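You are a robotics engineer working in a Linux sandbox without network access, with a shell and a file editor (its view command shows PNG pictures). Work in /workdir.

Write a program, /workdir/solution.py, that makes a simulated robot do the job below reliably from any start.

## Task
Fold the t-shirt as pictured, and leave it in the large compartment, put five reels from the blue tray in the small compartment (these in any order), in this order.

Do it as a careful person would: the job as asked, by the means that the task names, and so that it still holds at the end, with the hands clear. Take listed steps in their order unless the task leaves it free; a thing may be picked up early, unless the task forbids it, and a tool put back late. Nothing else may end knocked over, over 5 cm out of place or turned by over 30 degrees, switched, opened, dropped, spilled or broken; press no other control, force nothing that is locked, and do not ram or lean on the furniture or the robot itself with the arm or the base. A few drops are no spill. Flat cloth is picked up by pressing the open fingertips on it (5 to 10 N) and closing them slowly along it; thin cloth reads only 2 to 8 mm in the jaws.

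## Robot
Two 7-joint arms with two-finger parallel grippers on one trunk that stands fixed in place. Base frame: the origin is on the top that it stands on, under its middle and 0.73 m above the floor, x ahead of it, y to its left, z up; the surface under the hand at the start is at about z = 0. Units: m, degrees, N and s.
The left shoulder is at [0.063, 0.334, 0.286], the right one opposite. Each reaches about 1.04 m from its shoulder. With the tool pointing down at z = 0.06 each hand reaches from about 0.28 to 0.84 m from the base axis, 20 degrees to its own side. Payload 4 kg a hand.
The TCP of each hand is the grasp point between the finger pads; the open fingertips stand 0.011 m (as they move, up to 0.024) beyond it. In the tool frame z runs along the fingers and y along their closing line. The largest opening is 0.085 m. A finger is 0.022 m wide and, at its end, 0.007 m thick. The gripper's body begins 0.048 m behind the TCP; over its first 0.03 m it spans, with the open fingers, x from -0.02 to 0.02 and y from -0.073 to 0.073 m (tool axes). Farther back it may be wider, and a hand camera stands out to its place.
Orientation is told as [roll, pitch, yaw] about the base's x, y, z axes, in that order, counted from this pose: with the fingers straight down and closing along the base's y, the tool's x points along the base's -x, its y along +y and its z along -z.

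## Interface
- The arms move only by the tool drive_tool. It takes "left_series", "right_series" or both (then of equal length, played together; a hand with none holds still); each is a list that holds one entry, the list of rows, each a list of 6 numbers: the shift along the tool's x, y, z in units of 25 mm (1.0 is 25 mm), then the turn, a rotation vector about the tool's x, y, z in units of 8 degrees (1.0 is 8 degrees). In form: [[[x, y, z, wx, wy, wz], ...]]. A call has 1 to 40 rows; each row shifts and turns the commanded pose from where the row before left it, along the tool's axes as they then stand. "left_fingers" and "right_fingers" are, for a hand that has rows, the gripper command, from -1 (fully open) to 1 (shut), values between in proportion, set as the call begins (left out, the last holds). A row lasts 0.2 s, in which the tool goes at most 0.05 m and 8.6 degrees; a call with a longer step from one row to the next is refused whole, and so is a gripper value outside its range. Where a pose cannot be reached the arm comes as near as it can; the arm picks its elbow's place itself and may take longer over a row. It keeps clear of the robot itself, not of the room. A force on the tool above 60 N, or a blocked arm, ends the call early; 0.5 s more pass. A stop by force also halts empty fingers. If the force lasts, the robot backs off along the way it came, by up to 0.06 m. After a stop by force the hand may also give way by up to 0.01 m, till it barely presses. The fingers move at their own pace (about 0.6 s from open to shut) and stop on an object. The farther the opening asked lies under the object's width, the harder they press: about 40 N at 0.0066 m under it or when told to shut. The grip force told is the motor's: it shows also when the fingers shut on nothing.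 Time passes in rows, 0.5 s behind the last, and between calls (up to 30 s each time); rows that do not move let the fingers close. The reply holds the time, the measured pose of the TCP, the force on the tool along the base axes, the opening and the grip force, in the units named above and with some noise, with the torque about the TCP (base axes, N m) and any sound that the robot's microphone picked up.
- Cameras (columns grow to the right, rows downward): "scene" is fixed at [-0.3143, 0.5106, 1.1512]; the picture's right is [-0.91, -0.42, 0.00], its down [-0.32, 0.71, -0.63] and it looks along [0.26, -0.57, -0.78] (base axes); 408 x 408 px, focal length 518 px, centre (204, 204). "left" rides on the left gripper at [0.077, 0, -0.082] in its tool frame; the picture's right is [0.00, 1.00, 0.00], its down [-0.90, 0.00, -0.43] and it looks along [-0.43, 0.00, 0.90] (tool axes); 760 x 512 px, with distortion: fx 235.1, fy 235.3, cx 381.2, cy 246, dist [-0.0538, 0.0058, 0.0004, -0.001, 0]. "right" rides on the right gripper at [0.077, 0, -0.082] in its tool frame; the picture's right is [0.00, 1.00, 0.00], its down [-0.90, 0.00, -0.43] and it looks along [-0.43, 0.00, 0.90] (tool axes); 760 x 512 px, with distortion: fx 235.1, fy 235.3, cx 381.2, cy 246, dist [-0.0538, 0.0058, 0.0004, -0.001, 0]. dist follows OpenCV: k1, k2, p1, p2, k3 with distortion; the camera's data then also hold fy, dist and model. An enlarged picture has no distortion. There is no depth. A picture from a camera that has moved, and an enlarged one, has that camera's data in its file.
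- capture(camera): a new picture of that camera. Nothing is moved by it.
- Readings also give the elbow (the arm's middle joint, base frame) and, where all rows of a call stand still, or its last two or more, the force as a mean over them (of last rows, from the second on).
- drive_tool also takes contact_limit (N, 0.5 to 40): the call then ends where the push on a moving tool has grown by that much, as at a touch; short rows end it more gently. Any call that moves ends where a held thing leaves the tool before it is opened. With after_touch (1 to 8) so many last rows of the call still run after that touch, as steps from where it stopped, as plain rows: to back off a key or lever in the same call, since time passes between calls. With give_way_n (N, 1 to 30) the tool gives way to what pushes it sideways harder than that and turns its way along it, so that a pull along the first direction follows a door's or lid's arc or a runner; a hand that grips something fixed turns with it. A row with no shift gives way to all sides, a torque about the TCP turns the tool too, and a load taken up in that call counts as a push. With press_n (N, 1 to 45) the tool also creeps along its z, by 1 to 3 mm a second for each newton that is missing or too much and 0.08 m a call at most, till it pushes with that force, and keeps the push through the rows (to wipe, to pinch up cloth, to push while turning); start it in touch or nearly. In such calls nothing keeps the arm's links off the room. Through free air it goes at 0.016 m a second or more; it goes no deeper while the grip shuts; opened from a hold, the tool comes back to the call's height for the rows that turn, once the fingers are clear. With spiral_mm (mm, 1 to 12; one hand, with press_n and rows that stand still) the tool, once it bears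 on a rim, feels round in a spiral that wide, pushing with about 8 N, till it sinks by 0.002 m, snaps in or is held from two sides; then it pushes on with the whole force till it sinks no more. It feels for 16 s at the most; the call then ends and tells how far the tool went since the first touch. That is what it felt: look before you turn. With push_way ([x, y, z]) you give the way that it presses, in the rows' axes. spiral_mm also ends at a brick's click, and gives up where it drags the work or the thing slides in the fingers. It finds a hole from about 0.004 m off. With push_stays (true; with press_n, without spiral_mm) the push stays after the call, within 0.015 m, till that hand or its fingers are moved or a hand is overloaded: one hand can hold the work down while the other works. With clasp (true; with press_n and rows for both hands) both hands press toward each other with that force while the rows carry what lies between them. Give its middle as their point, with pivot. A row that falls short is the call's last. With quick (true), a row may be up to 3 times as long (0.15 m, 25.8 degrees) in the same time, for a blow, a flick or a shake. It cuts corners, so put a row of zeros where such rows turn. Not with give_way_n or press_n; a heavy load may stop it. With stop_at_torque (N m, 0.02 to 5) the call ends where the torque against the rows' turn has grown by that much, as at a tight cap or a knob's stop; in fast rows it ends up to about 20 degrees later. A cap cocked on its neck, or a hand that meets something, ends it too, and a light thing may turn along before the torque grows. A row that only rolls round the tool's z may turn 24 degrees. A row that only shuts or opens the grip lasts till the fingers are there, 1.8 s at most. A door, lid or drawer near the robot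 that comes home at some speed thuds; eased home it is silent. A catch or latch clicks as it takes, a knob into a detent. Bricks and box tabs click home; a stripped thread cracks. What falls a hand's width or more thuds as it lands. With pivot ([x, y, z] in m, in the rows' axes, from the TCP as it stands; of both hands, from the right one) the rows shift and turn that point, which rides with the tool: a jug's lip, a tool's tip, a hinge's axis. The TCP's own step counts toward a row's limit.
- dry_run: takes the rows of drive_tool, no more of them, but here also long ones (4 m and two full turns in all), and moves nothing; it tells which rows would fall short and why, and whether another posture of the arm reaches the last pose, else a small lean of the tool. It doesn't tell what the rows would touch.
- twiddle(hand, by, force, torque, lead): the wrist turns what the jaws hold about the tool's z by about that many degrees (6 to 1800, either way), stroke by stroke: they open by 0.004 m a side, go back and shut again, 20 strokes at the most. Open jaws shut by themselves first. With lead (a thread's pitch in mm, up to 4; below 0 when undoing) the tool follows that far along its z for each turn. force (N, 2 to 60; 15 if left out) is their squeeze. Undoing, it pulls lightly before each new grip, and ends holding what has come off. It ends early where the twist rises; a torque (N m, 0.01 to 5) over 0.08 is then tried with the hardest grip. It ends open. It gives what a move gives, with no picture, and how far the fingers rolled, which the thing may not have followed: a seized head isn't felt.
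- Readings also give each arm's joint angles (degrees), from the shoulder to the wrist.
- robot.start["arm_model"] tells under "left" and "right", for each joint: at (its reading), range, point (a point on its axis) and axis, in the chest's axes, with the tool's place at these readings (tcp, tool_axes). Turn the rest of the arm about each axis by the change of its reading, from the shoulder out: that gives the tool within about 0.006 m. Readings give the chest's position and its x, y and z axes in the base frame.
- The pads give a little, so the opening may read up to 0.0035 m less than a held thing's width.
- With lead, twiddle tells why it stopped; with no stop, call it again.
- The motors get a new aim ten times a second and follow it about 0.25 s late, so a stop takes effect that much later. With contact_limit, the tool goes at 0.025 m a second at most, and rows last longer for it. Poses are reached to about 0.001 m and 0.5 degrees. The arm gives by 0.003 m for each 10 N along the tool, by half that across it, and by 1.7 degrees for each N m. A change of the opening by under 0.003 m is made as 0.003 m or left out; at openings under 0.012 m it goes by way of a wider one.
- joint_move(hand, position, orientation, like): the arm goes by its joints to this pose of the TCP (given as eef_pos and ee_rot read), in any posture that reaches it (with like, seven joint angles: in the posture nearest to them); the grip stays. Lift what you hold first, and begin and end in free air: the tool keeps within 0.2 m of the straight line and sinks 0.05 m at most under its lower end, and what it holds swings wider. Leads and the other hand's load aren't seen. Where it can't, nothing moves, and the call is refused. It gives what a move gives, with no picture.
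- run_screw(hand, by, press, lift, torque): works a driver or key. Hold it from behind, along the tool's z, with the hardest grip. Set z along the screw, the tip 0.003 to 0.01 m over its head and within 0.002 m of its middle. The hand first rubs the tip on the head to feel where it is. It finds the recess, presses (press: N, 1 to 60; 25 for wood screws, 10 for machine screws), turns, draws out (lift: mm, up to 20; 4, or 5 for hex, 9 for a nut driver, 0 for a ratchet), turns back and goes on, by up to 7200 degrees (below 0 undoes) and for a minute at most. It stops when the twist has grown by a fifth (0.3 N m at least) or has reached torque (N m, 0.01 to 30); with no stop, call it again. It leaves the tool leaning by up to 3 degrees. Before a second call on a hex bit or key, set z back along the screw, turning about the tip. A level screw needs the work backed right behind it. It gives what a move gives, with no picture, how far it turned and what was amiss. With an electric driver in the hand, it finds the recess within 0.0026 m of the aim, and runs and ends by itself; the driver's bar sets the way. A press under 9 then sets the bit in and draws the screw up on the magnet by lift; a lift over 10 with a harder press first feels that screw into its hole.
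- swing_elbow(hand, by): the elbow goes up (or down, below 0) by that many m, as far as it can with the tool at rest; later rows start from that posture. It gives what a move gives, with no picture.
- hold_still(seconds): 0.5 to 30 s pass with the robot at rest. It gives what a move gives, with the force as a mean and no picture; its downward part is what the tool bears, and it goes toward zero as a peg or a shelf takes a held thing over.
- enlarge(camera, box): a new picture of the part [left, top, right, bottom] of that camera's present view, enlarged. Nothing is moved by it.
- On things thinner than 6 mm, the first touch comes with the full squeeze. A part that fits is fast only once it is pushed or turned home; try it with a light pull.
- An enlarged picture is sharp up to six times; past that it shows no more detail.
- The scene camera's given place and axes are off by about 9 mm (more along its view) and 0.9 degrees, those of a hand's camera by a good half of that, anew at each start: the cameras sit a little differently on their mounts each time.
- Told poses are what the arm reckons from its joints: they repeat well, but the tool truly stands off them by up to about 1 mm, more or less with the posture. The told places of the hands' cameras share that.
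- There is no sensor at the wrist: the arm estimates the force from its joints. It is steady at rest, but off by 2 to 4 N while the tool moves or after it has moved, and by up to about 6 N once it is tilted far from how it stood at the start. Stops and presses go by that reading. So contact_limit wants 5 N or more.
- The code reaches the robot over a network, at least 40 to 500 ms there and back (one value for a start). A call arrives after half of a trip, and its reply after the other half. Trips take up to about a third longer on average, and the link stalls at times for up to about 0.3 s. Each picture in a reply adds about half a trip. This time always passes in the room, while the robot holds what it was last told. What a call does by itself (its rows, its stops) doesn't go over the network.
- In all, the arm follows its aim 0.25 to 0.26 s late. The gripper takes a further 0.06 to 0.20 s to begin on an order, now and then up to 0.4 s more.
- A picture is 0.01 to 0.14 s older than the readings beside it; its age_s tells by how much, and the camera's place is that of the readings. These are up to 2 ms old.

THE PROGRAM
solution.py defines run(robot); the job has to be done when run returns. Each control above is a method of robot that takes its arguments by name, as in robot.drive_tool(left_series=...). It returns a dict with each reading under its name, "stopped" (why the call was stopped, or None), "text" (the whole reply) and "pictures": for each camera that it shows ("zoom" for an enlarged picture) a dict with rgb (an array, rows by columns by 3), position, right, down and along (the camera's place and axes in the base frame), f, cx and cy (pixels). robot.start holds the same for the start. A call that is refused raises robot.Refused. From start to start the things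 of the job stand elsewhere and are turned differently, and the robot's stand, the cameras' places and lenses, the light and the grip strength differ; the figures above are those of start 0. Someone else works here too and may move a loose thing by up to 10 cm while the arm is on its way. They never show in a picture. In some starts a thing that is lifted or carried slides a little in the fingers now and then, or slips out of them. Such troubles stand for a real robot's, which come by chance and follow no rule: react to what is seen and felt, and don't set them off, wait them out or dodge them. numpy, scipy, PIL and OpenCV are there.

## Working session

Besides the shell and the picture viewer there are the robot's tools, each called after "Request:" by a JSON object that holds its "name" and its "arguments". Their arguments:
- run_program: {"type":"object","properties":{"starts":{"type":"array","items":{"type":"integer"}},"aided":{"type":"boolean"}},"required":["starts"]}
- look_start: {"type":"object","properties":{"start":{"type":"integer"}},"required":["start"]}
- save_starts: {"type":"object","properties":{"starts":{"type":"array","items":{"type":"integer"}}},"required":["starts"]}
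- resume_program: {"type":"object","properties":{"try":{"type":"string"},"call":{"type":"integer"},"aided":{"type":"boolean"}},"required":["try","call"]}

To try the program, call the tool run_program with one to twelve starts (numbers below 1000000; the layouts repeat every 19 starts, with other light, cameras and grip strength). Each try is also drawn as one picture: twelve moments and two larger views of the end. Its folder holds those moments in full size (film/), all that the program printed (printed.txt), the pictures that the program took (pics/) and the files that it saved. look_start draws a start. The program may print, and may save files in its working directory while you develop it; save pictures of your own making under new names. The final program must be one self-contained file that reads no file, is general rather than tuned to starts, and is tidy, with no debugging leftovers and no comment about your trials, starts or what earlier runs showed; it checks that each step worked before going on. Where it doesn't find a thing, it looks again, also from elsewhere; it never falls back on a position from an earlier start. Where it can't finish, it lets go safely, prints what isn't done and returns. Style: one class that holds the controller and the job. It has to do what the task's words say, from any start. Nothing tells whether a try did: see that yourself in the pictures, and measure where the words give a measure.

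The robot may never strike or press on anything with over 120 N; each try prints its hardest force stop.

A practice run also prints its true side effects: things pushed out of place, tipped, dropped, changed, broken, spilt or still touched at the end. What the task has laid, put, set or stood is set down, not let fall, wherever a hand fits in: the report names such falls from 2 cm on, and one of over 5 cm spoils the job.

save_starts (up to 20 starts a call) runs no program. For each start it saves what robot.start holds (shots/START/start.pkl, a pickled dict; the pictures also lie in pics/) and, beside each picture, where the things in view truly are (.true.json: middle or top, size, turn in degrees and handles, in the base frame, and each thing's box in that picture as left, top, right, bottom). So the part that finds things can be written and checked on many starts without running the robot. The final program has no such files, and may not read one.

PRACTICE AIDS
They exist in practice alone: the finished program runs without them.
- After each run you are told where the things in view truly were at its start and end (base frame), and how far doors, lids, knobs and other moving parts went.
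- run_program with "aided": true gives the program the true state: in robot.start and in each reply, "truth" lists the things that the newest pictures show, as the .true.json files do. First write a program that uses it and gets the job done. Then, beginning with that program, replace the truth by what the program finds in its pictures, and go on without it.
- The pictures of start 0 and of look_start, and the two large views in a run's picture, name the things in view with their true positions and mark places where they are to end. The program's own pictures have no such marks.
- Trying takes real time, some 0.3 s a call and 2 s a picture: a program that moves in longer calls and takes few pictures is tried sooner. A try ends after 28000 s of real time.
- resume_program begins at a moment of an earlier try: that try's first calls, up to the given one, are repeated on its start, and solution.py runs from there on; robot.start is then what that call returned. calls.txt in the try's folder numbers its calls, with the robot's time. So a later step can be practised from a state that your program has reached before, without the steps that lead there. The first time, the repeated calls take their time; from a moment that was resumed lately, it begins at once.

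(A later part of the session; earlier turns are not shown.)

```bash
cd /workdir && cat dev.py src/80_reels.py; cat exp15.py; ls runs | tail -40; ls runs/023_start19 | head -20
```

```text
import sys,os,time,glob,pickle,json
import numpy as np, cv2
def build(root='/workdir/src'):
    return ''.join(open(f).read() for f in sorted(glob.glob(root+'/*.py')))
exec(compile(build(),'built','exec'),globals())
def save(p,im): cv2.imwrite(p,np.ascontiguousarray(im[...,::-1] if im.ndim==3 else im))
def load(p):
    c=json.load(open(p.replace('.png','.json')))
    for k in('position','right','down','along'): c[k]=np.array(c[k])
    c['rgb']=cv2.imread(p)[...,::-1].copy(); return c
def ortho(c,x0=-0.1,x1=0.7,y0=-0.8,y1=0.45,res=0.002,z=0):
    X,Y=np.meshgrid(np.arange(x1,x0,-res),np.arange(y1,y0,-res),indexing='ij')
    uv=project(c,np.stack([X,Y,np.full_like(X,z)],-1)).astype(np.float32)
    return cv2.remap(c['rgb'],uv[...,0],uv[...,1],cv2.INTER_CUBIC)
def grid(im,x1=0.7,y1=0.45,res=0.002,step=0.1):
    im=im.copy()
    for k in np.arange(-2,2,step):
        r=int(round((x1-k)/res)); c=int(round((y1-k)/res))
        if 0<=r<im.shape[0]: im[r,::6]=(0,0,255); cv2.putText(im,f'{k:.2f}',(2,r-2),0,0.35,(0,0,255),1)
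        if 0<=c<im.shape[1]: im[::6,c]=(0,0,255); cv2.putText(im,f'{k:.2f}',(c+2,10),0,0.35,(0,0,255),1)
    return im
def runno():
    import re; return int(re.search(r'runs/(\d+)',os.getcwd()).group(1))
def stno():
    import re; return int(re.search(r'start(\d+)',os.getcwd()).group(1))
def truth0(name,st=None):
    st=stno() if st is None else st
    for c in('scene','left','right'):
        for t in json.load(open(f'/workdir/shots/{st%19}/pics/000_{c}.true.json'))['things']:
            if name in t['name']: return t
    if name=='kit tray':
        t,d=(truth0('large comp',st),LARGE) if truth0('large comp',st) else (truth0('small comp',st),SMALL)
        t=dict(t or dict(top=[0.22,-0.57],yaw=-90)); t['centre']=list(np.array(t['top'][:2])-d*heading(t['yaw']+90)); return t

import traceback, functools
def short(a):
    if isinstance(a,np.ndarray):
        if a.ndim==1 and len(a)<=12: return '['+','.join(f'{v:.3f}' for v in a)+']'
        return f'<{a.shape}>'
    if isinstance(a,(float,np.floating)): return f'{a:.3f}'
    if isinstance(a,(list,tuple)): return '('+','.join(map(short,a[:6]))+')'
    if isinstance(a,dict): return '{'+','.join(f'{k}:{short(v)}' for k,v in list(a.items())[:2])+'}'
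    if isinstance(a,SimpleNamespace):
        if hasattr(a,'name'): return a.name
        if hasattr(a,'widths'): return f'pose{short(a.pose)} w{mm(a.widths)} near{mm(a.near)} far{mm(a.far)}'
        return 'shirt'
    if callable(a): return 'f'
    return str(a)[:80]
def mm(a): return str((np.array(a)*1000).round().astype(int).tolist()).replace(', ',',')
D=None
def px(sh,p): return tuple(((sh.view.corner-np.asarray(p)[:2])[::-1]*1000).round().astype(int).tolist())
def resave(sh):
    if hasattr(sh,'file'): cv2.imwrite(sh.file,sh.im[:600,170:970,::-1],[cv2.IMWRITE_JPEG_QUALITY,88])
_shirt_in,_match,_settle,_tip_near,_refine,_search,_reels_in=shirt_in,match,settle,tip_near,refine,search,reels_in
def shirt_in(cam,*a):
    sh=_shirt_in(cam,*a)
    if D is not None:
        if sh is None: D.log('   no shirt')
        else:
            sh.im=sh.view.rgb.copy()
            for p in sh.border[::2]: sh.im[px(sh,p)[1]%sh.im.shape[0],px(sh,p)[0]%sh.im.shape[1]]=(0,255,0)
            sh.file=f's{D.n:03d}.jpg'; resave(sh)
            D.log(f'   shirt {sh.file} mid{mm(sh.middle)} area {sh.mask.sum()/1e6:.3f} print {(sh.pale&sh.mask).sum()/1e6/PRINT_AREA:.2f}')
    return sh
def overlay(sh,corners,pose,col):
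    if hasattr(sh,'im'):
        P=placed(pose,corners)
        for a,b in zip(P,P[1:]): cv2.line(sh.im,px(sh,a),px(sh,b),col,1)
        resave(sh)
def match(sh,corners):
    global D
    d,D=D,None
    try: r=_match(sh,corners)
    finally: D=d
    if D is not None:
        D.log(f'   match {len(corners)} {short(r[0])} {r[1]:.2f}')
        if r[1]>0.6: overlay(sh,corners,r[0],(0,0,255) if len(corners)==4 else (255,255,0))
    return r
def settle(sh,corners,pose):
    r=_settle(sh,corners,pose)
    if D is not None: D.log(f'   settle {len(corners)} {short(r[0])} {r[1]:.2f}'); overlay(sh,corners,r[0],(0,255,255))
    return r
def tip_near(sh,guess,*a):
    r=_tip_near(sh,guess,*a)
    if D is not None:
        D.log(f'   tip guess{mm(guess)} -> {mm(r)}')
        if hasattr(sh,'im'): cv2.circle(sh.im,px(sh,r),4,(255,0,0),1); resave(sh)
    return r
def refine(thing,cams,pose):
    r=_refine(thing,cams,pose)
    if D is not None: D.log(f'   refine {thing.name} {short(pose)} -> {short(r)}', D.true(thing.name))
    return r
def search(thing,cams):
    r=_search(thing,cams)
    if D is not None: D.log(f'   search {thing.name} {short(r)}')
    return r
def reels_in(cam,area):
    r=_reels_in(cam,area)
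    if D is not None: D.log(f'   reels {mm(r)}', 'true '+mm([t['centre'][:2] for t in D.truth or [] if t['name']=='reel']) if D.truth else '')
    return r
KEEP=('models','chest','shut','mounts','wood','place','home','reels')
def states(run):
    out={}
    with open(f'/workdir/runs/{run}/states.pkl','rb') as f:
        while True:
            try: n,z=pickle.load(f)
            except EOFError: return out
            out[n]=z
class Dev(Packer):
    def __init__(s,robot,resume=None):
        global D
        D=s; s.logf=open('log.txt','w',buffering=1); s.n=0; s.t0=time.time(); s.truth=robot.start.get('truth'); s.depth=0; s.sf=open('states.pkl','wb'); s.last=''
        if resume:
            z=states(resume[0])[resume[1]]; robot.start['arm_model']=z['models']; robot.start.setdefault('chest position',z['chest'])
        super().__init__(robot)
        if resume: s.__dict__.update(z); s.n=resume[1]
    def log(s,*a): print(*a,file=s.logf)
    def true(s,name):
        for t in s.truth or []:
            if name in t['name']:
                a=(t['yaw']+180)%180-90; c=np.array(t['centre'][:2])
                if name=='leaflet': c=c-0.0965*heading(a)
                return f'true {short(np.r_[c,a])}'
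        return ''
    def dump(s): pickle.dump((s.n,{k:v for k,v in s.__dict__.items() if k not in('robot','state','logf','sf','truth','n','depth','last','t0')}),s.sf); s.sf.flush()
    def call(s,name,**k):
        s.dump()
        r=super().call(name,**k); s.n+=1
        hs=[h for h in HANDS if h+'_series' in k or k.get('hand')==h]
        for h in hs:
            s.log(f"#{s.n} {r['time']:.0f}s/{time.time()-s.t0:.0f} {h[0]}{'J' if name=='joint_move' else ''} {mm(r[h+'_eef_pos'])} {[int(round(a)) for a in r[h+'_ee_rot']]} F{[int(round(f)) for f in r[h+'_wrist_force']]} g{r[h+'_finger_gap']*1000:.1f} q{[int(a) for a in r[h+'_joint angles']]}".replace(', ',','), ('STOP '+r['stopped'][:70]) if r['stopped'] else '')
        if not hs: s.log(f"#{s.n} {r['time']:.0f}s {name} {k.get('camera','')}")
        ex=[l for l in r['text'].split('\n') if not l.startswith(('left','right','time','chest','stopped')) and 'so far' not in l and 'pics/' not in l and l.strip() and l!='taken' and 'of its own' not in l]
        if ex: s.log('   !!',str(ex)[:200])
        if r.get('truth'):
            s.truth=r['truth']
            for t in s.truth:
                if 'shirt' in t['name']:
                    l=f"   S top {mm(t['top_z'])} own {mm(t['own_corners'])} neck {mm(t['neck'])} open {t['lies_open']}"
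                    if l!=s.last: s.log(l)
                    s.last=l
        return r
    def go(s,f):
        try: f()
        except Exception: s.log(traceback.format_exc()); print(traceback.format_exc()[-600:])
        s.dump()
def traced(name):
    f=getattr(Packer,name)
    def g(s,*a,**k):
        s.log(f"{'>'*(s.depth+1)} {name} @{s.n} {s.state['time']:.0f}s "+' '.join(map(short,a))); s.depth+=1
        try:
            r=f(s,*a,**k)
            if r is not None: s.log(f"{'<'*s.depth} {name} {short(r)}")
            return r
        except Failed as e:
            s.log(f"{'<'*s.depth} {name} FAILED @{s.n} {e}"); raise
        finally: s.depth-=1
    setattr(Dev,name,g)
import inspect as _i
QUIET='pose gap tips holds base forward shortfall way_round call drive move finger_command jaws strain easy fingers_at travel rest_pose raise_elbow rest raw_picture corrected picture spot confirm overview tray_grip check_hold carry facing straight_up tip_grip arc in_small slot_pose reel_grip attempt work see_shirt approach __init__ release'.split()
for _n,_f in list(Packer.__dict__.items()):
    if _i.isfunction(_f) and _n not in QUIET and not _n.startswith('_'): traced(_n)
def pic_of(run,n):
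    """the corrected picture that call n of a run took"""
    calls=[l.split() for l in open(f'/workdir/runs/{run}/calls.txt')]
    P=sorted(f for f in glob.glob(f'/workdir/runs/{run}/pics/*.png') if not os.path.basename(f).startswith('000_'))
    shots=[int(c[0]) for c in calls if c[-1] in('capture','enlarge')]
    f=P[len(P)-1-shots[::-1].index(n)] if len(P)<len(shots) else P[shots.index(n)]
    hand=[l.split()[3] for l in open(f'/workdir/runs/{run}/log.txt') if l.startswith(f'#{n} ')][0]
    S=states(run); z=S[max(S)]; cam=Packer.prepared(load(f)); cam['file']=f
    return dict(remounted(cam,z['mounts'][hand]),wood=z['wood'][hand],tint=chroma(cam['rgb'],0.7)-z['wood'][hand])
def sub(p,a,b):
    p='/workdir/src/'+[f for f in sorted(os.listdir('/workdir/src')) if f.startswith(p)][0]
    s=open(p).read(); assert s.count(a)==1,(p,s.count(a),a); open(p,'w').write(s.replace(a,b))
    # ------------------------------------------------------------ the reels

    def in_small(self, xy):
        x, y = own(self.place["kit tray"], xy)
        return abs(x - SMALL) < 0.03 and abs(y) < 0.105

    def find_reel(self):
        """Look for a reel that is not in the small compartment yet, from one place after another."""
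        for x, y, z, lean in ((0.23, 0.1, 0.22, -0.3), (0.42, 0.12, 0.25, 0.0), (0.42, MIDDLE, 0.25, 0.0),
                              (0.25, MIDDLE, 0.25, -0.3)):
            self.travel({"left": self.easy("left", [x, y, z], (0, 1), (-1, 0), (lean, 0))}, {"left": OPEN}, 0.15)
            loose = [reel for reel in reels_in(self.picture("left"), (0.0, 0.63, -0.45, 0.39)) if not self.in_small(reel)]
            if loose:
                return loose
        return []

    def slot_pose(self, grip, reel, slot):
        """The pose that holds a reel, gripped like this, at a place along the small compartment."""
        tray = self.place["kit tray"]
        spin = turn(UP, tray[2] - 90 - bearing(np.cross(grip[1][:, 1], -UP)))
        return at(placed(tray, (SMALL, slot)), 0) + spin @ (grip[0] - at(reel, 0)), spin @ grip[1]

    def reel_grip(self, reel, slots):
        """The easiest grip for a reel, and the one of these slots that suits it."""
        options = []
        for angle in range(0, 360, 10):
            rot = self.easy("left", at(reel, 0.035), heading(angle + 90), heading(angle), level=True)[1]
            lean = abs(rot[2, 0])
            position = at(reel, 0.02) - (TIPS - 0.002 - (0.011 - 0.008 * lean) / -rot[2, 2]) * rot[:, 2]
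            wrist = position - WRIST * rot[:, 2]
            if abs((angle - bearing(wrist[:2] - self.base("left")) + 180) % 360 - 180) > 155:
                continue
            parts = position + np.array([[0.077, 0, -0.082], [0, 0.06, -0.06], [0, -0.06, -0.06]]) @ rot.T
            room = min(np.linalg.norm(parts[:, :2] - post, axis=1).min() for post in ((0, 0), self.base("left")))
            for slot in slots:
                there = self.slot_pose((position, rot), reel, slot)
                strain = self.strain("left", position, rot[:, 2]) + self.strain("left", there[0], there[1][:, 2])
                cost = (2 * lean + 0.7 * max(-rot[2, 0], 0) + 50 * strain + 30 * max(0.1 - room, 0)
                        + 50 * max(-wall_room(position, rot), 0) + 0.002 * abs((angle + 270) % 360 - 180) - 0.2 * slot)
                options.append((cost, (position, rot), slot))
        return min(options, key=lambda option: option[0])[1:]

    def pick_reel(self, reel, slots):
        """Take up the reel that was seen here. Returns its place, the grip and its slot, or None."""
        for _ in range(3):
            grip, slot = self.reel_grip(reel, slots)
            self.travel({"left": raised(grip, 0.085)}, {"left": 0.056}, 0.13)
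            area = (reel[0] - 0.14, reel[0] + 0.14, reel[1] - 0.14, reel[1] + 0.14)
            seen = [r for r in reels_in(self.picture("left"), area) if not self.in_small(r)]
            if not seen:
                return None
            before, reel = reel, min(seen, key=lambda r: np.linalg.norm(r - reel))
            if np.linalg.norm(reel - before) < 0.012:
                break
        else:
            return None
        grip = (grip[0] + at(reel - before, 0), grip[1])
        self.move({"left": [raised(grip, 0.03)]}, 0.15)
        if self.feel_to("left", grip) < 0.004:
            self.jaws({"left": 0})
        if self.holds("left") and abs(self.gap("left") - REEL) < 0.005:
            return reel, (self.pose("left")[0], grip[1]), slot
        self.jaws({"left": 0.056})
        self.move({"left": [raised(grip, 0.085)]})
        return None

    def place_reel(self, reel, grip, slot):
        """Carry the reel low over the bench, and set it down in its slot."""
        self.move({"left": [raised(grip, CARRY)]}, 0.15)
        for _ in range(3):
            there = self.slot_pose(grip, reel, slot)
            halfway = at((0.26, 0.03), grip[0][2] + CARRY)
            turned = self.way_round("left", self.pose("left"), (halfway, there[1]))
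            self.move({"left": [turned, raised(there, CARRY)]}, 0.2, 40)
            if self.confirm(KIT_TRAY, "left") or self.spot(KIT_TRAY, [self.picture("left")]):
                break
            self.move({"left": [raised(there, 0.2)]})
            if not self.spot(KIT_TRAY, [self.picture("left")]):
                self.travel({"right": self.easy("right", [0.3, -0.42, 0.33], (0, 1), (1, 0), (0.3, 0.2))}, height=0.33)
                self.spot(KIT_TRAY, [self.picture("right")])
                self.rest("right")
        else:
            raise Failed("the kit tray was not found")
        there = self.slot_pose(grip, reel, slot)
        self.move({"left": [raised(there, CARRY), raised(there, 0.03)]}, 0.1)
        if self.feel_to("left", raised(there, 0.0005)) > 0.014:
            raise Failed("the reel does not go down into the compartment")
        self.jaws({"left": REEL + 0.011})
        self.move({"left": [raised(there, 0.07)]}, 0.12)

    def stowed_reels(self):
        """Look into the small compartment. Returns how far along it each reel stands."""
        tray = self.place["kit tray"]
        x, y = placed(tray, (SMALL, 0.0))
        self.travel({"left": self.easy("left", [x + 0.05, y, 0.2], (0, 1), (-1, 0), (-0.2, 0))}, {"left": OPEN}, 0.15)
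        cam = self.picture("left")
        pose = refine(KIT_TRAY, [cam], tray)
        if pose is None:
            self.look_for(KIT_TRAY, tray[1])
        else:
            self.place["kit tray"] = pose
        return [own(self.place["kit tray"], reel)[1] for reel in reels_in(cam, (x - 0.15, x + 0.15, y - 0.25, y + 0.25))
                if self.in_small(reel)]

    def pack_reels(self):
        """Move the reels into the small compartment. Returns how many stand there."""
        self.rest()
        stowed, loose = [], []
        for _ in range(16):
            slots = [y for y in np.linspace(-0.085, 0.085, 5) if all(abs(y - other) > REEL + 0.002 for other in stowed)]
            loose = loose or self.find_reel()
            if not slots or not loose:
                break
            loose.sort(key=lambda reel: np.linalg.norm(reel - self.base("left")))
            try:
                picked = self.pick_reel(loose.pop(0), slots)
                if picked:
                    self.place_reel(*picked)
                    stowed.append(picked[2])
                else:
                    loose = []
            except Failed as trouble:
                print(f"Trying again: {trouble}")
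                self.let_go()
                loose = []
            if not loose:
                stowed = self.stowed_reels()
                if len(stowed) == 5:
                    break
        return len(stowed)

import sys; sys.path.insert(0,'/workdir')
import dev
from dev import *
dev.PATIENCE=480
def run(robot):
    s=Dev(robot); s.go(s.work)
013_start0
014_start0
015_start0
016_start0
017_start0
017_start1
017_start10
017_start12
017_start15
017_start17
017_start18
017_start3
017_start4
017_start7
017_start8
017_start9
018_start0
018_start3
018_start6
018_start9
019_start0
019_start9
020_start0
020_start16
020_start3
020_start8
021_start0
022_start0
023_start19
023_start20
023_start21
023_start22
023_start23
023_start24
023_start25
023_start26
023_start27
023_start28
023_start29
023_start30
calls.txt
film
film.png
log.txt
pics
printed.txt
s043.jpg
s050.jpg
s061.jpg
s071.jpg
s081.jpg
s086.jpg
s093.jpg
s102.jpg
s111.jpg
s120.jpg
s129.jpg
s137.jpg
s144.jpg
s155.jpg
```

```bash
cd /workdir && head -30 runs/023_start19/calls.txt; ls runs/023_start19/pics | head; cat runs/023_start19/printed.txt | head -30; sed -n 1,260p runs/023_start19/log.txt | cut -c1-170
```

```text
1 2.8 s drive_tool
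2 2.9 s capture
3 3.1 s capture
4 5.7 s drive_tool
5 5.8 s capture
6 6.1 s capture
7 11.4 s drive_tool
8 11.5 s capture
9 11.7 s capture
10 13.9 s drive_tool
11 14.1 s capture
12 14.3 s capture
13 16.8 s drive_tool
14 16.9 s capture
15 17.1 s capture
16 18.7 s drive_tool
17 18.8 s capture
18 19.1 s capture
19 26.5 s drive_tool
20 31.1 s drive_tool
21 31.2 s capture
22 32.6 s drive_tool
23 34.2 s drive_tool
24 35.4 s drive_tool
25 39.2 s drive_tool
26 41.1 s drive_tool
27 42.6 s drive_tool
28 42.7 s capture
29 44.0 s drive_tool
30 47.5 s drive_tool
000_left.json
000_left.png
000_right.json
000_right.png
000_scene.json
000_scene.png
002_left.json
002_left.png
003_right.json
003_right.png
Trying again: the sides did not fold straight
Not done: folding the shirt into the large compartment (the shirt would not lie flat).
The job is not finished.
> survey @0 0s 
#1 3s/3 l [331,169,329] [0,0,0] F[-1,1,0] g85.3 q[14,1,-16,100,0,77,149] 
#1 3s/3 r [330,-521,330] [0,0,0] F[1,0,1] g85.3 q[-15,2,21,99,-1,77,-143] 
   S top 111 own [[113,-155,1],[185,-146,1],[241,-249,1],[137,-74,1]] neck [276,-173,5] open 0.21
#2 3s capture left
#3 3s capture right
#4 6s/12 l [300,120,270] [-19,-4,55] F[1,2,0] g85.3 q[-8,-11,-46,123,-5,45,90] 
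#4 6s/12 r [300,-518,270] [25,0,-55] F[2,-1,1] g85.3 q[-29,2,35,117,-28,67,-157] 
#5 6s capture left
#6 6s capture right
#7 11s/23 l [360,81,360] [18,12,110] F[-1,0,0] g85.3 q[-6,15,-39,86,-11,83,41] 
#7 11s/23 r [360,-480,360] [-17,13,-110] F[1,-1,0] g85.3 q[-63,23,-46,78,3,102,89] 
#8 11s capture left
#9 11s capture right
#10 14s/32 l [280,140,250] [-7,4,165] F[1,0,0] g85.3 q[36,2,-12,116,9,62,-39] 
#10 14s/32 r [279,-540,250] [7,3,-165] F[3,-1,1] g85.3 q[-77,-1,-32,119,0,54,58] 
#11 14s capture left
#12 14s capture right
#13 17s/38 l [330,100,329] [23,-4,-140] F[0,0,0] g85.3 q[26,-8,-3,114,-14,54,-64] 
#13 17s/38 r [330,-499,330] [-23,-4,140] F[2,-2,0] g85.3 q[-76,7,-26,100,-18,81,13] 
#14 17s capture left
#15 17s capture right
#16 19s/43 l [300,99,330] [0,18,180] F[1,0,0] g85.3 q[35,-3,-20,108,14,65,-60] 
#16 19s/43 r [300,-501,330] [0,18,-180] F[3,0,0] g85.3 q[-72,-11,-17,114,-19,67,61] 
#17 19s capture left
#18 19s capture right
   reels [[192,115],[158,182],[122,117],[89,184],[53,119]] true [[89,185],[53,120],[159,183],[191,116],[122,118]]
   search leaflet ([0.410,-0.285,6.000],0.879)
   refine leaflet [0.410,-0.285,6.000] -> [0.413,-0.291,3.716] true [0.413,-0.291,4.000]
   search kit tray ([0.155,-0.585,0.000],0.801)
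   refine kit tray [0.155,-0.585,0.000] -> [0.149,-0.588,-1.718] true [0.148,-0.587,-2.000]
> park_leaflet @18 19s 
#19 26s/73 l [330,170,330] [0,0,180] F[-1,0,1] g85.3 q[24,1,-5,101,0,78,-29] 
#19 26s/73 r [331,-520,331] [0,0,180] F[1,-1,1] g85.3 q[-64,4,-32,97,2,78,32] 
>> slide_leaflet @19 26s left [0.448,-0.540,0.000]
#20 31s/78 l [415,35,127] [67,57,157] F[-1,-1,1] g50.5 q[-28,68,-38,118,-69,43,137] 
#21 31s capture left
   refine leaflet [0.413,-0.291,3.716] -> [0.410,-0.293,3.801] true [0.413,-0.291,4.000]
#22 33s/82 l [447,-37,93] [67,57,157] F[-1,0,-2] g50.5 q[-19,75,-41,109,-74,39,138] 
#23 34s/84 l [444,-84,83] [67,57,157] F[0,0,-1] g50.5 q[-14,78,-44,107,-80,34,143] 
#24 35s/86 l [444,-84,82] [67,57,157] F[0,0,-2] g2.9 q[-14,79,-44,107,-80,34,144] 
#25 39s/94 l [495,-335,82] [67,57,153] F[-2,-3,-1] g2.9 q[18,83,-42,66,-72,34,112] 
#26 41s/96 l [495,-336,82] [67,57,153] F[-2,-3,-1] g49.9 q[18,83,-43,66,-72,34,112] 
#27 43s/98 l [470,-218,127] [67,57,153] F[0,-2,-4] g49.9 q[2,75,-46,90,-77,33,124] 
#28 43s capture left
   refine leaflet [0.447,-0.540,-0.181] -> [0.446,-0.540,-0.271] true [0.449,-0.538,0.000]
#29 44s/101 l [470,-218,228] [67,57,153] F[-2,-1,-4] g49.9 q[2,62,-47,91,-74,34,111] 
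#30 48s/104 l [329,170,329] [0,0,-180] F[1,0,1] g49.9 q[21,0,-9,101,0,77,-30] 
<< slide_leaflet [0.410,-0.293,3.801]
>> slide_leaflet @30 48s right [0.448,-0.970,0.000]
#31 52s/109 r [470,-219,126] [68,57,154] F[0,3,2] g50.5 q[51,72,19,67,30,103,-111] 
#32 52s capture right
   refine leaflet [0.446,-0.540,-0.271] -> [0.447,-0.539,-0.222] true [0.449,-0.538,0.000]
#33 53s/112 r [501,-287,93] [67,57,153] F[-1,2,2] g49.9 q[46,74,21,70,33,94,-111] 
#34 55s/114 r [495,-335,82] [67,57,153] F[0,2,3] g49.9 q[44,73,22,78,34,86,-114] 
#35 56s/117 r [495,-334,81] [67,57,153] F[0,2,3] g2.9 q[44,73,22,78,34,86,-114] 
#36 60s/124 r [494,-765,82] [67,57,153] F[0,0,2] g2.9 q[9,76,42,94,65,40,-122] 
#37 62s/126 r [494,-765,82] [67,57,153] F[0,1,2] g49.9 q[10,76,42,94,65,40,-122] 
#38 64s/128 r [469,-649,128] [67,57,153] F[-1,0,1] g49.9 q[23,67,39,105,60,48,-121] 
#39 64s capture right
   refine leaflet [0.446,-0.970,-0.093] -> [0.444,-0.971,-0.205] true [0.448,-0.969,0.000]
#40 65s/131 r [468,-650,229] [67,57,153] F[1,1,2] g49.9 q[24,53,42,107,61,52,-111] 
#41 69s/135 r [331,-519,329] [0,0,-180] F[2,-1,0] g49.9 q[-62,4,-29,98,2,77,32] 
<< slide_leaflet [0.447,-0.539,-0.222]
> stow_shirt @41 69s 
>> pack_shirt @41 69s 
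>>> spread @41 69s 
#42 72s/139 l [374,-151,390] [0,5,0] F[-1,1,0] g85.3 q[47,48,-38,22,25,115,115] 
#43 72s enlarge left
   shirt s043.jpg mid[189,-156] area 0.029 print 0.00
   match 4 [0.273,-0.083,-102.111] 0.41
   match 12 [0.420,0.095,-153.573] 0.36
   match 12 [0.496,-0.201,-163.796] 0.28
>>>> shake_out @43 72s shirt
>>>>> first_hold @43 72s shirt
>>>>>> pinch @43 72s {left:([0.274,-0.180,0.024],<(3, 3)>)} 0.040 0.180
#44 76s/149 l [276,-180,53] [0,0,90] F[0,0,-2] g39.7 q[80,49,23,82,-21,52,39] 
   S top 106 own [[113,-155,1],[185,-146,1],[242,-249,1],[137,-74,1]] neck [277,-174,5] open 0.21
#45 78s/175 l [275,-181,30] [0,0,90] F[0,2,9] g40.0 q[79,51,21,83,-22,49,39] 
   S top 93 own [[113,-155,1],[186,-148,1],[242,-249,1],[137,-74,1]] neck [277,-177,4] open 0.21
#46 79s/214 l [273,-181,30] [0,0,90] F[-3,1,8] g3.5 q[79,51,21,83,-22,49,40] 
   S top 91 own [[113,-157,2],[190,-155,1],[249,-253,1],[137,-74,1]] neck [271,-176,2] open 0.21
<<<<< first_hold left
>>>>> draw_out @46 79s left
#47 82s/276 l [459,-210,555] [-27,32,90] F[0,2,0] g3.5 q[70,26,31,42,-14,73,34] 
   S top 563 own [[433,-234,123],[477,-206,273],[467,-311,528],[516,-208,260]] neck [488,-201,517] open 0.1
#48 86s/346 l [501,331,45] [0,0,90] F[0,-1,1] g3.2 q[16,40,24,107,-26,37,114] 
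   S top 62 own [[387,45,2],[471,143,2],[532,253,44],[532,133,1]] neck [526,353,23] open 0.29
#49 89s/429 r [375,-150,390] [0,5,0] F[1,-1,0] g85.3 q[-18,20,-66,79,15,95,133] 
   S top 62 own [[387,45,2],[471,143,2],[532,253,43],[532,133,1]] neck [526,352,23] open 0.29
#50 89s enlarge right
   shirt s050.jpg mid[486,207] area 0.043 print 0.00
>>>>> pinch @50 89s {right:([0.415,0.050,0.024],<(3, 3)>)} 0.036
#51 92s/504 r [414,50,55] [0,0,-90] F[2,-2,0] g36.5 q[56,45,15,90,-15,46,55] 
#52 94s/549 r [415,50,25] [0,0,-90] F[2,-1,2] g36.5 q[55,48,14,91,-15,43,56] 
   S top 62 own [[387,46,1],[471,143,2],[532,253,43],[532,133,1]] neck [526,352,23] open 0.29
#53 96s/600 r [415,50,27] [0,0,-90] F[3,-1,3] g4.1 q[55,47,14,91,-15,42,55] 
   S top 62 own [[402,46,1],[469,143,2],[532,253,43],[532,133,1]] neck [526,352,23] open 0.29
#54 97s/633 l [501,330,44] [0,0,90] F[0,0,0] g40.3 q[16,40,24,107,-26,37,114] 
   S top 61 own [[402,46,1],[470,142,2],[534,255,38],[532,133,1]] neck [535,357,20] open 0.29
#55 98s/656 l [501,331,104] [0,0,90] F[1,1,-2] g40.3 q[18,33,27,105,-20,45,109] 
   S top 61 own [[402,46,1],[470,142,2],[534,251,31],[532,133,1]] neck [539,362,19] open 0.29
#56 101s/696 l [332,169,331] [0,0,180] F[-1,0,-1] g40.3 q[100,34,114,102,-31,92,16] 
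#57 107s/785 lJ [331,169,331] [0,0,180] F[-1,2,-1] g40.3 q[31,1,1,100,0,78,-30] 
>>>>> draw_out @57 107s right
#58 110s/843 r [460,35,561] [21,13,-90] F[2,-1,1] g4.1 q[55,20,20,39,-4,97,48] 
   S top 561 own [[468,25,521],[413,18,330],[525,104,109],[466,-1,236]] neck [413,108,161] open 0.1
#59 114s/907 r [503,-510,46] [0,0,-90] F[1,-1,1] g4.1 q[-8,42,21,100,-22,40,131] 
   S top 46 own [[492,-527,8],[460,-336,1],[585,-55,7],[508,-241,1]] neck [419,-113,2] open 0.41
#60 118s/946 l [376,-150,392] [0,5,0] F[-3,2,2] g84.7 q[48,46,-29,23,18,114,117] 
#61 118s enlarge left
   shirt s061.jpg mid[501,-262] area 0.054 print 0.15
>>>>> pinch @61 118s {left:([0.568,-0.072,0.024],<(3, 3)>)} 0.036
#62 120s/980 l [569,-71,57] [0,0,90] F[1,0,2] g36.0 q[35,60,-7,54,7,65,48] 
   S top 47 own [[492,-527,9],[460,-336,1],[585,-55,7],[508,-241,1]] neck [419,-113,2] open 0.41
#63 122s/1000 l [568,-73,26] [0,0,90] F[0,3,5] g36.5 q[35,62,-7,56,7,62,47] 
   S top 47 own [[492,-527,9],[460,-336,1],[586,-54,4],[508,-241,1]] neck [419,-113,2] open 0.41
#64 124s/1029 l [569,-73,27] [0,0,90] F[2,0,6] g3.2 q[35,62,-7,56,7,61,47] 
   S top 47 own [[492,-527,9],[460,-336,1],[570,-56,4],[508,-241,1]] neck [419,-113,2] open 0.4
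>>>>> lay_between @64 124s 
#65 131s/1160 l [558,67,37] [0,0,90] F[-1,0,0] g3.2 q[23,51,-8,79,8,50,56] 
#65 131s/1160 r [558,-386,39] [0,0,-90] F[2,-1,0] g4.1 q[5,45,19,94,-19,43,112] 
   S top 38 own [[546,-406,2],[396,-231,1],[559,84,14],[250,-260,6]] neck [358,-29,2] open 0.67
#66 133s/1202 l [558,67,36] [0,0,90] F[0,1,1] g40.3 q[23,51,-8,79,8,49,56] 
#66 133s/1202 r [558,-386,39] [0,0,-90] F[2,-1,0] g40.0 q[5,45,19,94,-19,43,112] 
   S top 34 own [[535,-409,2],[396,-231,1],[565,81,16],[250,-260,6]] neck [358,-29,2] open 0.68
#67 135s/1219 l [558,68,96] [0,0,90] F[0,1,-1] g40.3 q[22,46,-9,77,8,57,56] 
#67 135s/1219 r [559,-386,98] [0,0,-90] F[1,-1,0] g40.0 q[6,39,20,92,-16,51,110] 
   S top 33 own [[536,-410,2],[396,-231,1],[565,81,17],[250,-260,6]] neck [358,-29,2] open 0.68
#68 138s/1223 l [330,170,330] [0,0,180] F[1,1,-1] g40.3 q[37,0,7,101,0,77,-30] 
#68 138s/1223 r [331,-521,330] [0,0,-180] F[2,0,1] g40.0 q[11,3,50,100,-2,77,39] 
#69 142s/1231 rJ [332,-521,330] [0,0,-180] F[2,-2,1] g40.0 q[-44,3,-10,98,0,77,34] 
#70 146s/1235 l [376,-150,391] [0,5,0] F[0,1,-1] g85.3 q[49,46,-24,22,13,114,118] 
#71 146s enlarge left
   shirt s071.jpg mid[444,-158] area 0.100 print 1.03
   match 4 [0.569,-0.100,-179.386] 0.66
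   match 12 [0.655,-0.326,135.224] 0.97
   match 12 [0.666,-0.315,137.176] 0.62
>>>> take_sleeves @71 146s shirt [0.655,-0.326,135.224] 1
   tip guess[254,-276] -> [250,-273]
   tip guess[602,74] -> [576,61]
#72 150s/1243 l [330,171,330] [0,0,-180] F[2,1,0] g85.3 q[36,0,6,101,0,77,-30] 
>>>>> pinch @72 150s {left:([0.562,0.051,0.024],<(3, 3)>),right:([0.265,-0.257,0.023],<(3, 3)>)} 0.036
#73 153s/1248 l [562,51,54] [0,0,90] F[0,1,0] g35.7 q[16,53,-24,76,23,55,44] 
#73 153s/1248 r [265,-258,53] [0,-17,-90] F[1,1,0] g36.0 q[12,33,-34,139,53,39,-4] 
#74 156s/1276 l [563,51,26] [0,0,90] F[-1,0,5] g35.7 q[16,55,-23,76,24,52,44] 
#74 156s/1276 r [265,-257,27] [0,-17,-90] F[1,0,4] g36.0 q[16,38,-29,140,61,35,-12] 
   S top 33 own [[536,-410,2],[396,-231,1],[562,80,16],[250,-260,4]] neck [358,-29,2] open 0.68
#75 157s/1302 l [562,51,28] [0,0,90] F[-2,0,6] g4.1 q[16,55,-23,76,24,52,44] 
#75 157s/1302 r [266,-257,27] [0,-17,-90] F[2,1,7] g2.9 q[17,38,-29,140,61,35,-13] 
   S top 29 own [[532,-415,2],[395,-231,2],[562,79,19],[266,-259,4]] neck [366,-28,2] open 0.67
>>>> lay_between @75 157s 
#76 164s/1426 l [561,61,39] [0,0,90] F[1,1,2] g4.1 q[15,54,-24,78,24,53,44] 
#76 164s/1426 r [559,-380,38] [0,0,-90] F[0,0,0] g2.9 q[-22,48,-28,93,30,46,71] 
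   S top 37 own [[259,-305,5],[266,2,7],[561,89,31],[558,-375,15]] neck [487,-132,6] open 0.71
#77 166s/1447 l [560,61,36] [0,0,90] F[0,1,2] g40.0 q[15,54,-24,78,24,52,44] 
#77 166s/1447 r [558,-381,38] [0,0,-90] F[1,0,0] g40.0 q[-23,48,-28,93,30,46,71] 
   S top 30 own [[259,-305,5],[267,2,7],[575,91,15],[548,-372,11]] neck [487,-134,6] open 0.73
#78 168s/1461 l [560,62,97] [0,0,90] F[-1,1,0] g40.0 q[14,49,-25,75,22,59,46] 
#78 168s/1461 r [559,-380,97] [0,0,-90] F[1,-1,0] g40.0 q[-24,43,-31,90,26,53,74] 
   S top 30 own [[259,-305,5],[267,2,7],[577,90,17],[548,-372,11]] neck [487,-134,6] open 0.73
#79 170s/1464 l [329,170,330] [0,0,-180] F[0,0,-1] g40.0 q[17,1,-12,101,0,77,-30] 
#79 170s/1464 r [329,-520,330] [0,0,180] F[1,-1,0] g40.0 q[-49,3,-14,98,0,77,34] 
#80 174s/1468 l [376,-150,389] [0,5,0] F[1,1,0] g85.3 q[46,48,-43,22,29,116,114] 
#81 174s enlarge left
   shirt s081.jpg mid[425,-150] area 0.108 print 0.00
   match 4 [0.260,-0.144,-2.203] 0.96
   settle 17 [0.260,-0.145,-1.582] 0.57
   match 12 [0.659,-0.254,149.018] 0.52
   match 12 [0.329,0.097,-62.704] 0.53
>>>> lay_by_hem @81 174s shirt [0.260,-0.144,-2.203]
>>>>> take_hem @81 174s shirt [0.260,-0.144,-2.203]
   tip guess[266,16] -> [268,3]
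   tip guess[253,-304] -> [259,-305]
>>>>>> pinch @81 174s {left:([0.277,-0.012,0.024],<(3, 3)>),right:([0.270,-0.282,0.023],<(3, 3)>)}
#82 178s/1476 l [279,-12,55] [0,0,88] F[-1,2,2] g32.5 q[65,34,10,113,-11,32,46] 
#82 178s/1476 r [270,-282,54] [0,-19,-92] F[-1,1,1] g31.9 q[8,34,-34,139,55,40,-4] 
#83 180s/1489 l [278,-13,26] [0,0,88] F[-1,1,4] g32.5 q[64,38,9,114,-12,28,46] 
#83 180s/1489 r [271,-283,27] [0,-19,-92] F[0,-1,5] g31.9 q[12,39,-29,140,63,37,-13] 
   S top 30 own [[258,-306,6],[267,3,8],[577,90,17],[548,-372,11]] neck [487,-134,6] open 0.73
#84 186s/1554 l [278,-13,27] [0,0,88] F[1,2,5] g3.2 q[64,38,9,114,-12,28,46] 
#84 186s/1554 r [271,-282,28] [0,-19,-92] F[2,-1,7] g4.1 q[12,38,-29,140,63,36,-13] 
   S top 29 own [[268,-305,3],[278,1,8],[577,89,17],[542,-369,11]] neck [481,-132,6] open 0.73
#85 193s/1616 l [369,-11,202] [0,0,90] F[1,1,0] g2.9 q[59,26,17,93,-8,61,50] 
#85 193s/1616 r [370,-288,202] [0,0,-90] F[2,0,1] g3.5 q[-48,25,-75,116,28,60,49] 
   S top 195 own [[367,-301,170],[368,3,183],[552,-2,1],[538,-296,1]] neck [640,-138,2] open 0.61
#86 193s capture left
   S top 195 own [[367,-302,170],[368,3,183],[552,-2,1],[538,-296,1]] neck [640,-138,2] open 0.61
   shirt s086.jpg mid[488,-88] area 0.077 print 0.00
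#87 195s/1646 l [185,-11,43] [0,0,90] F[0,0,-1] g2.9 q[78,33,12,122,-15,25,35] 
#87 195s/1646 r [194,-287,40] [-23,-6,-90] F[2,0,0] g3.5 q[-18,45,-48,139,43,41,20] 
   S top 34 own [[179,-303,13],[184,3,23],[497,0,1],[480,-298,1]] neck [585,-141,2] open 0.9
#88 196s/1656 l [185,-11,43] [0,0,90] F[0,0,-1] g40.0 q[78,33,11,122,-15,26,35] 
#88 196s/1656 r [194,-287,39] [-23,-6,-90] F[2,0,0] g39.7 q[-18,45,-48,139,43,41,21] 
   S top 25 own [[165,-307,2],[167,10,10],[497,0,1],[480,-298,1]] neck [585,-141,2] open 0.93
#89 198s/1660 l [185,-10,103] [0,0,90] F[-1,2,1] g40.0 q[81,25,15,119,-10,36,31] 
#89 198s/1660 r [194,-287,99] [-23,-6,-90] F[1,-2,0] g39.7 q[-28,36,-60,136,30,52,30] 
#90 200s/1663 l [330,171,330] [0,0,-180] F[0,1,-1] g40.0 q[69,0,39,102,0,77,-29] 
#90 200s/1663 r [331,-520,330] [0,0,-180] F[2,-1,1] g39.7 q[-76,6,-45,97,4,78,30] 
#91 202s/1666 rJ [331,-520,330] [0,0,-180] F[2,-2,1] g39.7 q[-51,4,-17,98,1,78,33] 
#92 206s/1671 l [375,-149,390] [0,5,0] F[1,1,0] g85.3 q[52,45,-9,23,3,114,122] 
#93 206s enlarge left
   shirt s093.jpg mid[373,-146] area 0.141 print 0.00
   match 4 [0.160,-0.145,-0.845] 0.99
   settle 17 [0.162,-0.144,-0.353] 0.79
   settle 17 [0.162,-0.144,-0.353] 0.79
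<<< spread [0.162,-0.144,-0.353]
>>> fold_sides @93 206s [0.162,-0.144,-0.353]
>>>> fold_side @93 206s [0.162,-0.144,-0.353] -1 0.160
#94 210s/1679 l [329,170,328] [0,0,-179] F[0,0,2] g85.3 q[48,0,19,102,0,77,-30] 
>>>>> pinch @94 210s {left:([0.186,-0.297,0.023],<(3, 3)>),right:([0.487,-0.298,0.024],<(3, 3)>)} 0.028
#95 213s/1689 l [183,-295,52] [0,-16,179] F[0,0,0] g28.7 q[74,62,6,51,-21,72,-62] 
#95 213s/1689 r [488,-299,55] [0,0,180] F[1,-1,1] g27.5 q[-8,38,-18,108,18,35,-21] 
#96 215s/1704 l [186,-296,27] [0,-16,180] F[1,2,5] g28.7 q[73,64,6,52,-21,70,-61] 
#96 215s/1704 r [487,-299,28] [0,0,180] F[1,-1,8] g28.1 q[-6,41,-15,109,20,31,-22] 
   S top 23 own [[163,-308,2],[167,10,10],[497,0,1],[480,-297,1]] neck [585,-141,2] open 0.93
#97 220s/1774 l [187,-296,28] [0,-16,180] F[1,1,5] g2.3 q[73,64,6,52,-21,70,-61] 
#97 220s/1774 r [488,-299,28] [0,0,180] F[1,-2,8] g2.3 q[-6,41,-15,109,20,31,-23] 
   S top 23 own [[161,-303,4],[162,-1,10],[491,-3,1],[480,-297,0]] neck [579,-144,2] open 0.9
#98 223s/1810 l [186,-182,35] [0,-16,180] F[1,-1,1] g2.3 q[70,51,4,82,-21,54,-52] 
#98 223s/1810 r [486,-198,37] [0,0,179] F[2,-1,0] g2.0 q[6,41,-15,105,17,35,-33] 
   S top 36 own [[160,-187,11],[162,-1,10],[491,-3,1],[486,-250,16]] neck [580,-144,2] open 0.73
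#99 224s/1826 r [486,-198,37] [0,0,179] F[2,-1,0] g20.0 q[6,41,-15,105,17,35,-33] 
   S top 37 own [[161,-187,10],[162,-1,10],[491,-3,1],[485,-254,14]] neck [580,-144,2] open 0.73
#100 226s/1845 r [486,-188,95] [0,0,179] F[1,-1,1] g20.0 q[6,35,-17,102,14,44,-32] 
   S top 38 own [[161,-187,10],[162,-1,10],[491,-3,1],[486,-252,15]] neck [580,-144,2] open 0.73
#101 228s/1862 r [452,-206,216] [0,0,179] F[2,-1,0] g60.0 q[1,20,-20,100,8,60,-26] 
#102 228s capture right
   shirt s102.jpg mid[409,-123] area 0.089 print 0.00
   tip guess[477,-286] -> [458,-266]
>>>>> pinch @102 228s {right:([0.452,-0.258,0.024],<(3, 3)>)} 0.028
#103 230s/1888 r [452,-258,54] [0,0,180] F[0,-1,1] g28.1 q[0,35,-15,114,16,32,-26] 
   S top 37 own [[161,-187,10],[162,-1,10],[491,-3,1],[486,-252,15]] neck [580,-144,2] open 0.73
#104 232s/1907 r [453,-258,28] [0,0,180] F[0,-1,8] g28.4 q[0,38,-13,115,18,27,-27] 
   S top 40 own [[161,-187,11],[162,-1,10],[491,-3,1],[484,-254,12]] neck [580,-145,2] open 0.73
#105 234s/1924 r [453,-257,29] [0,0,180] F[0,0,8] g2.0 q[0,38,-13,115,18,27,-27] 
   S top 39 own [[161,-187,10],[162,-1,10],[491,-3,1],[485,-263,12]] neck [577,-148,2] open 0.74
#106 236s/1954 r [452,-106,38] [0,0,180] F[2,0,1] g2.0 q[20,41,-14,104,15,36,-44] 
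   S top 32 own [[161,-187,10],[162,-1,10],[491,-3,1],[467,-122,29]] neck [578,-147,2] open 0.69
#107 237s/1968 l [186,-182,35] [0,-16,180] F[1,-1,1] g20.3 q[70,51,4,82,-21,54,-52] 
#107 237s/1968 r [452,-106,38] [0,0,180] F[2,0,1] g20.0 q[20,41,-14,104,15,35,-44] 
   S top 30 own [[161,-192,14],[162,-1,10],[491,-3,1],[467,-130,27]] neck [578,-147,2] open 0.69
#108 239s/1981 l [186,-161,96] [0,-16,180] F[0,0,-1] g20.3 q[69,43,4,85,-20,59,-53] 
#108 239s/1981 r [453,-85,98] [0,0,180] F[1,-1,1] g20.0 q[21,36,-16,99,13,45,-43] 
   S top 29 own [[160,-181,14],[162,-1,10],[491,-3,1],[466,-122,28]] neck [578,-147,2] open 0.69
#109 242s/1986 l [331,169,331] [0,0,180] F[-1,2,0] g20.3 q[49,0,19,101,0,77,-30] 
#109 242s/1986 r [331,-520,329] [0,0,180] F[0,-1,0] g20.0 q[-32,3,3,99,0,77,35] 
#110 246s/1992 l [375,-150,388] [0,5,0] F[0,1,0] g85.3 q[51,45,-14,23,6,114,120] 
#111 246s enlarge left
   shirt s111.jpg mid[369,-110] area 0.106 print 0.00
   settle 3 [0.157,-0.153,0.091] 0.98
>>>> fold_side @111 246s [0.157,-0.153,0.091] 1 0.085
#112 250s/2000 l [329,171,330] [0,0,-180] F[1,-1,1] g85.3 q[44,0,14,102,0,77,-30] 
>>>>> pinch @112 250s {right:([0.175,-0.001,0.024],<(3, 3)>),left:([0.482,-0.001,0.024],<(3, 3)>)} 0.028
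#113 254s/2006 l [481,-1,55] [0,0,180] F[1,1,0] g28.4 q[45,46,12,86,-11,48,-28] 
#113 254s/2006 r [173,-2,56] [0,0,-180] F[2,0,0] g28.1 q[52,33,-25,123,28,28,-99] 
#114 256s/2021 l [482,-1,28] [0,0,180] F[-1,2,8] g28.4 q[44,49,11,87,-12,45,-28] 
#114 256s/2021 r [174,-1,26] [0,0,-180] F[0,-1,3] g28.1 q[55,37,-20,124,31,23,-101] 
   S top 29 own [[160,-181,14],[162,-1,9],[491,-2,1],[466,-122,28]] neck [578,-147,2] open 0.69
#115 258s/2053 l [483,-2,29] [0,0,-180] F[0,-1,7] g4.1 q[44,49,11,87,-12,44,-28] 
```

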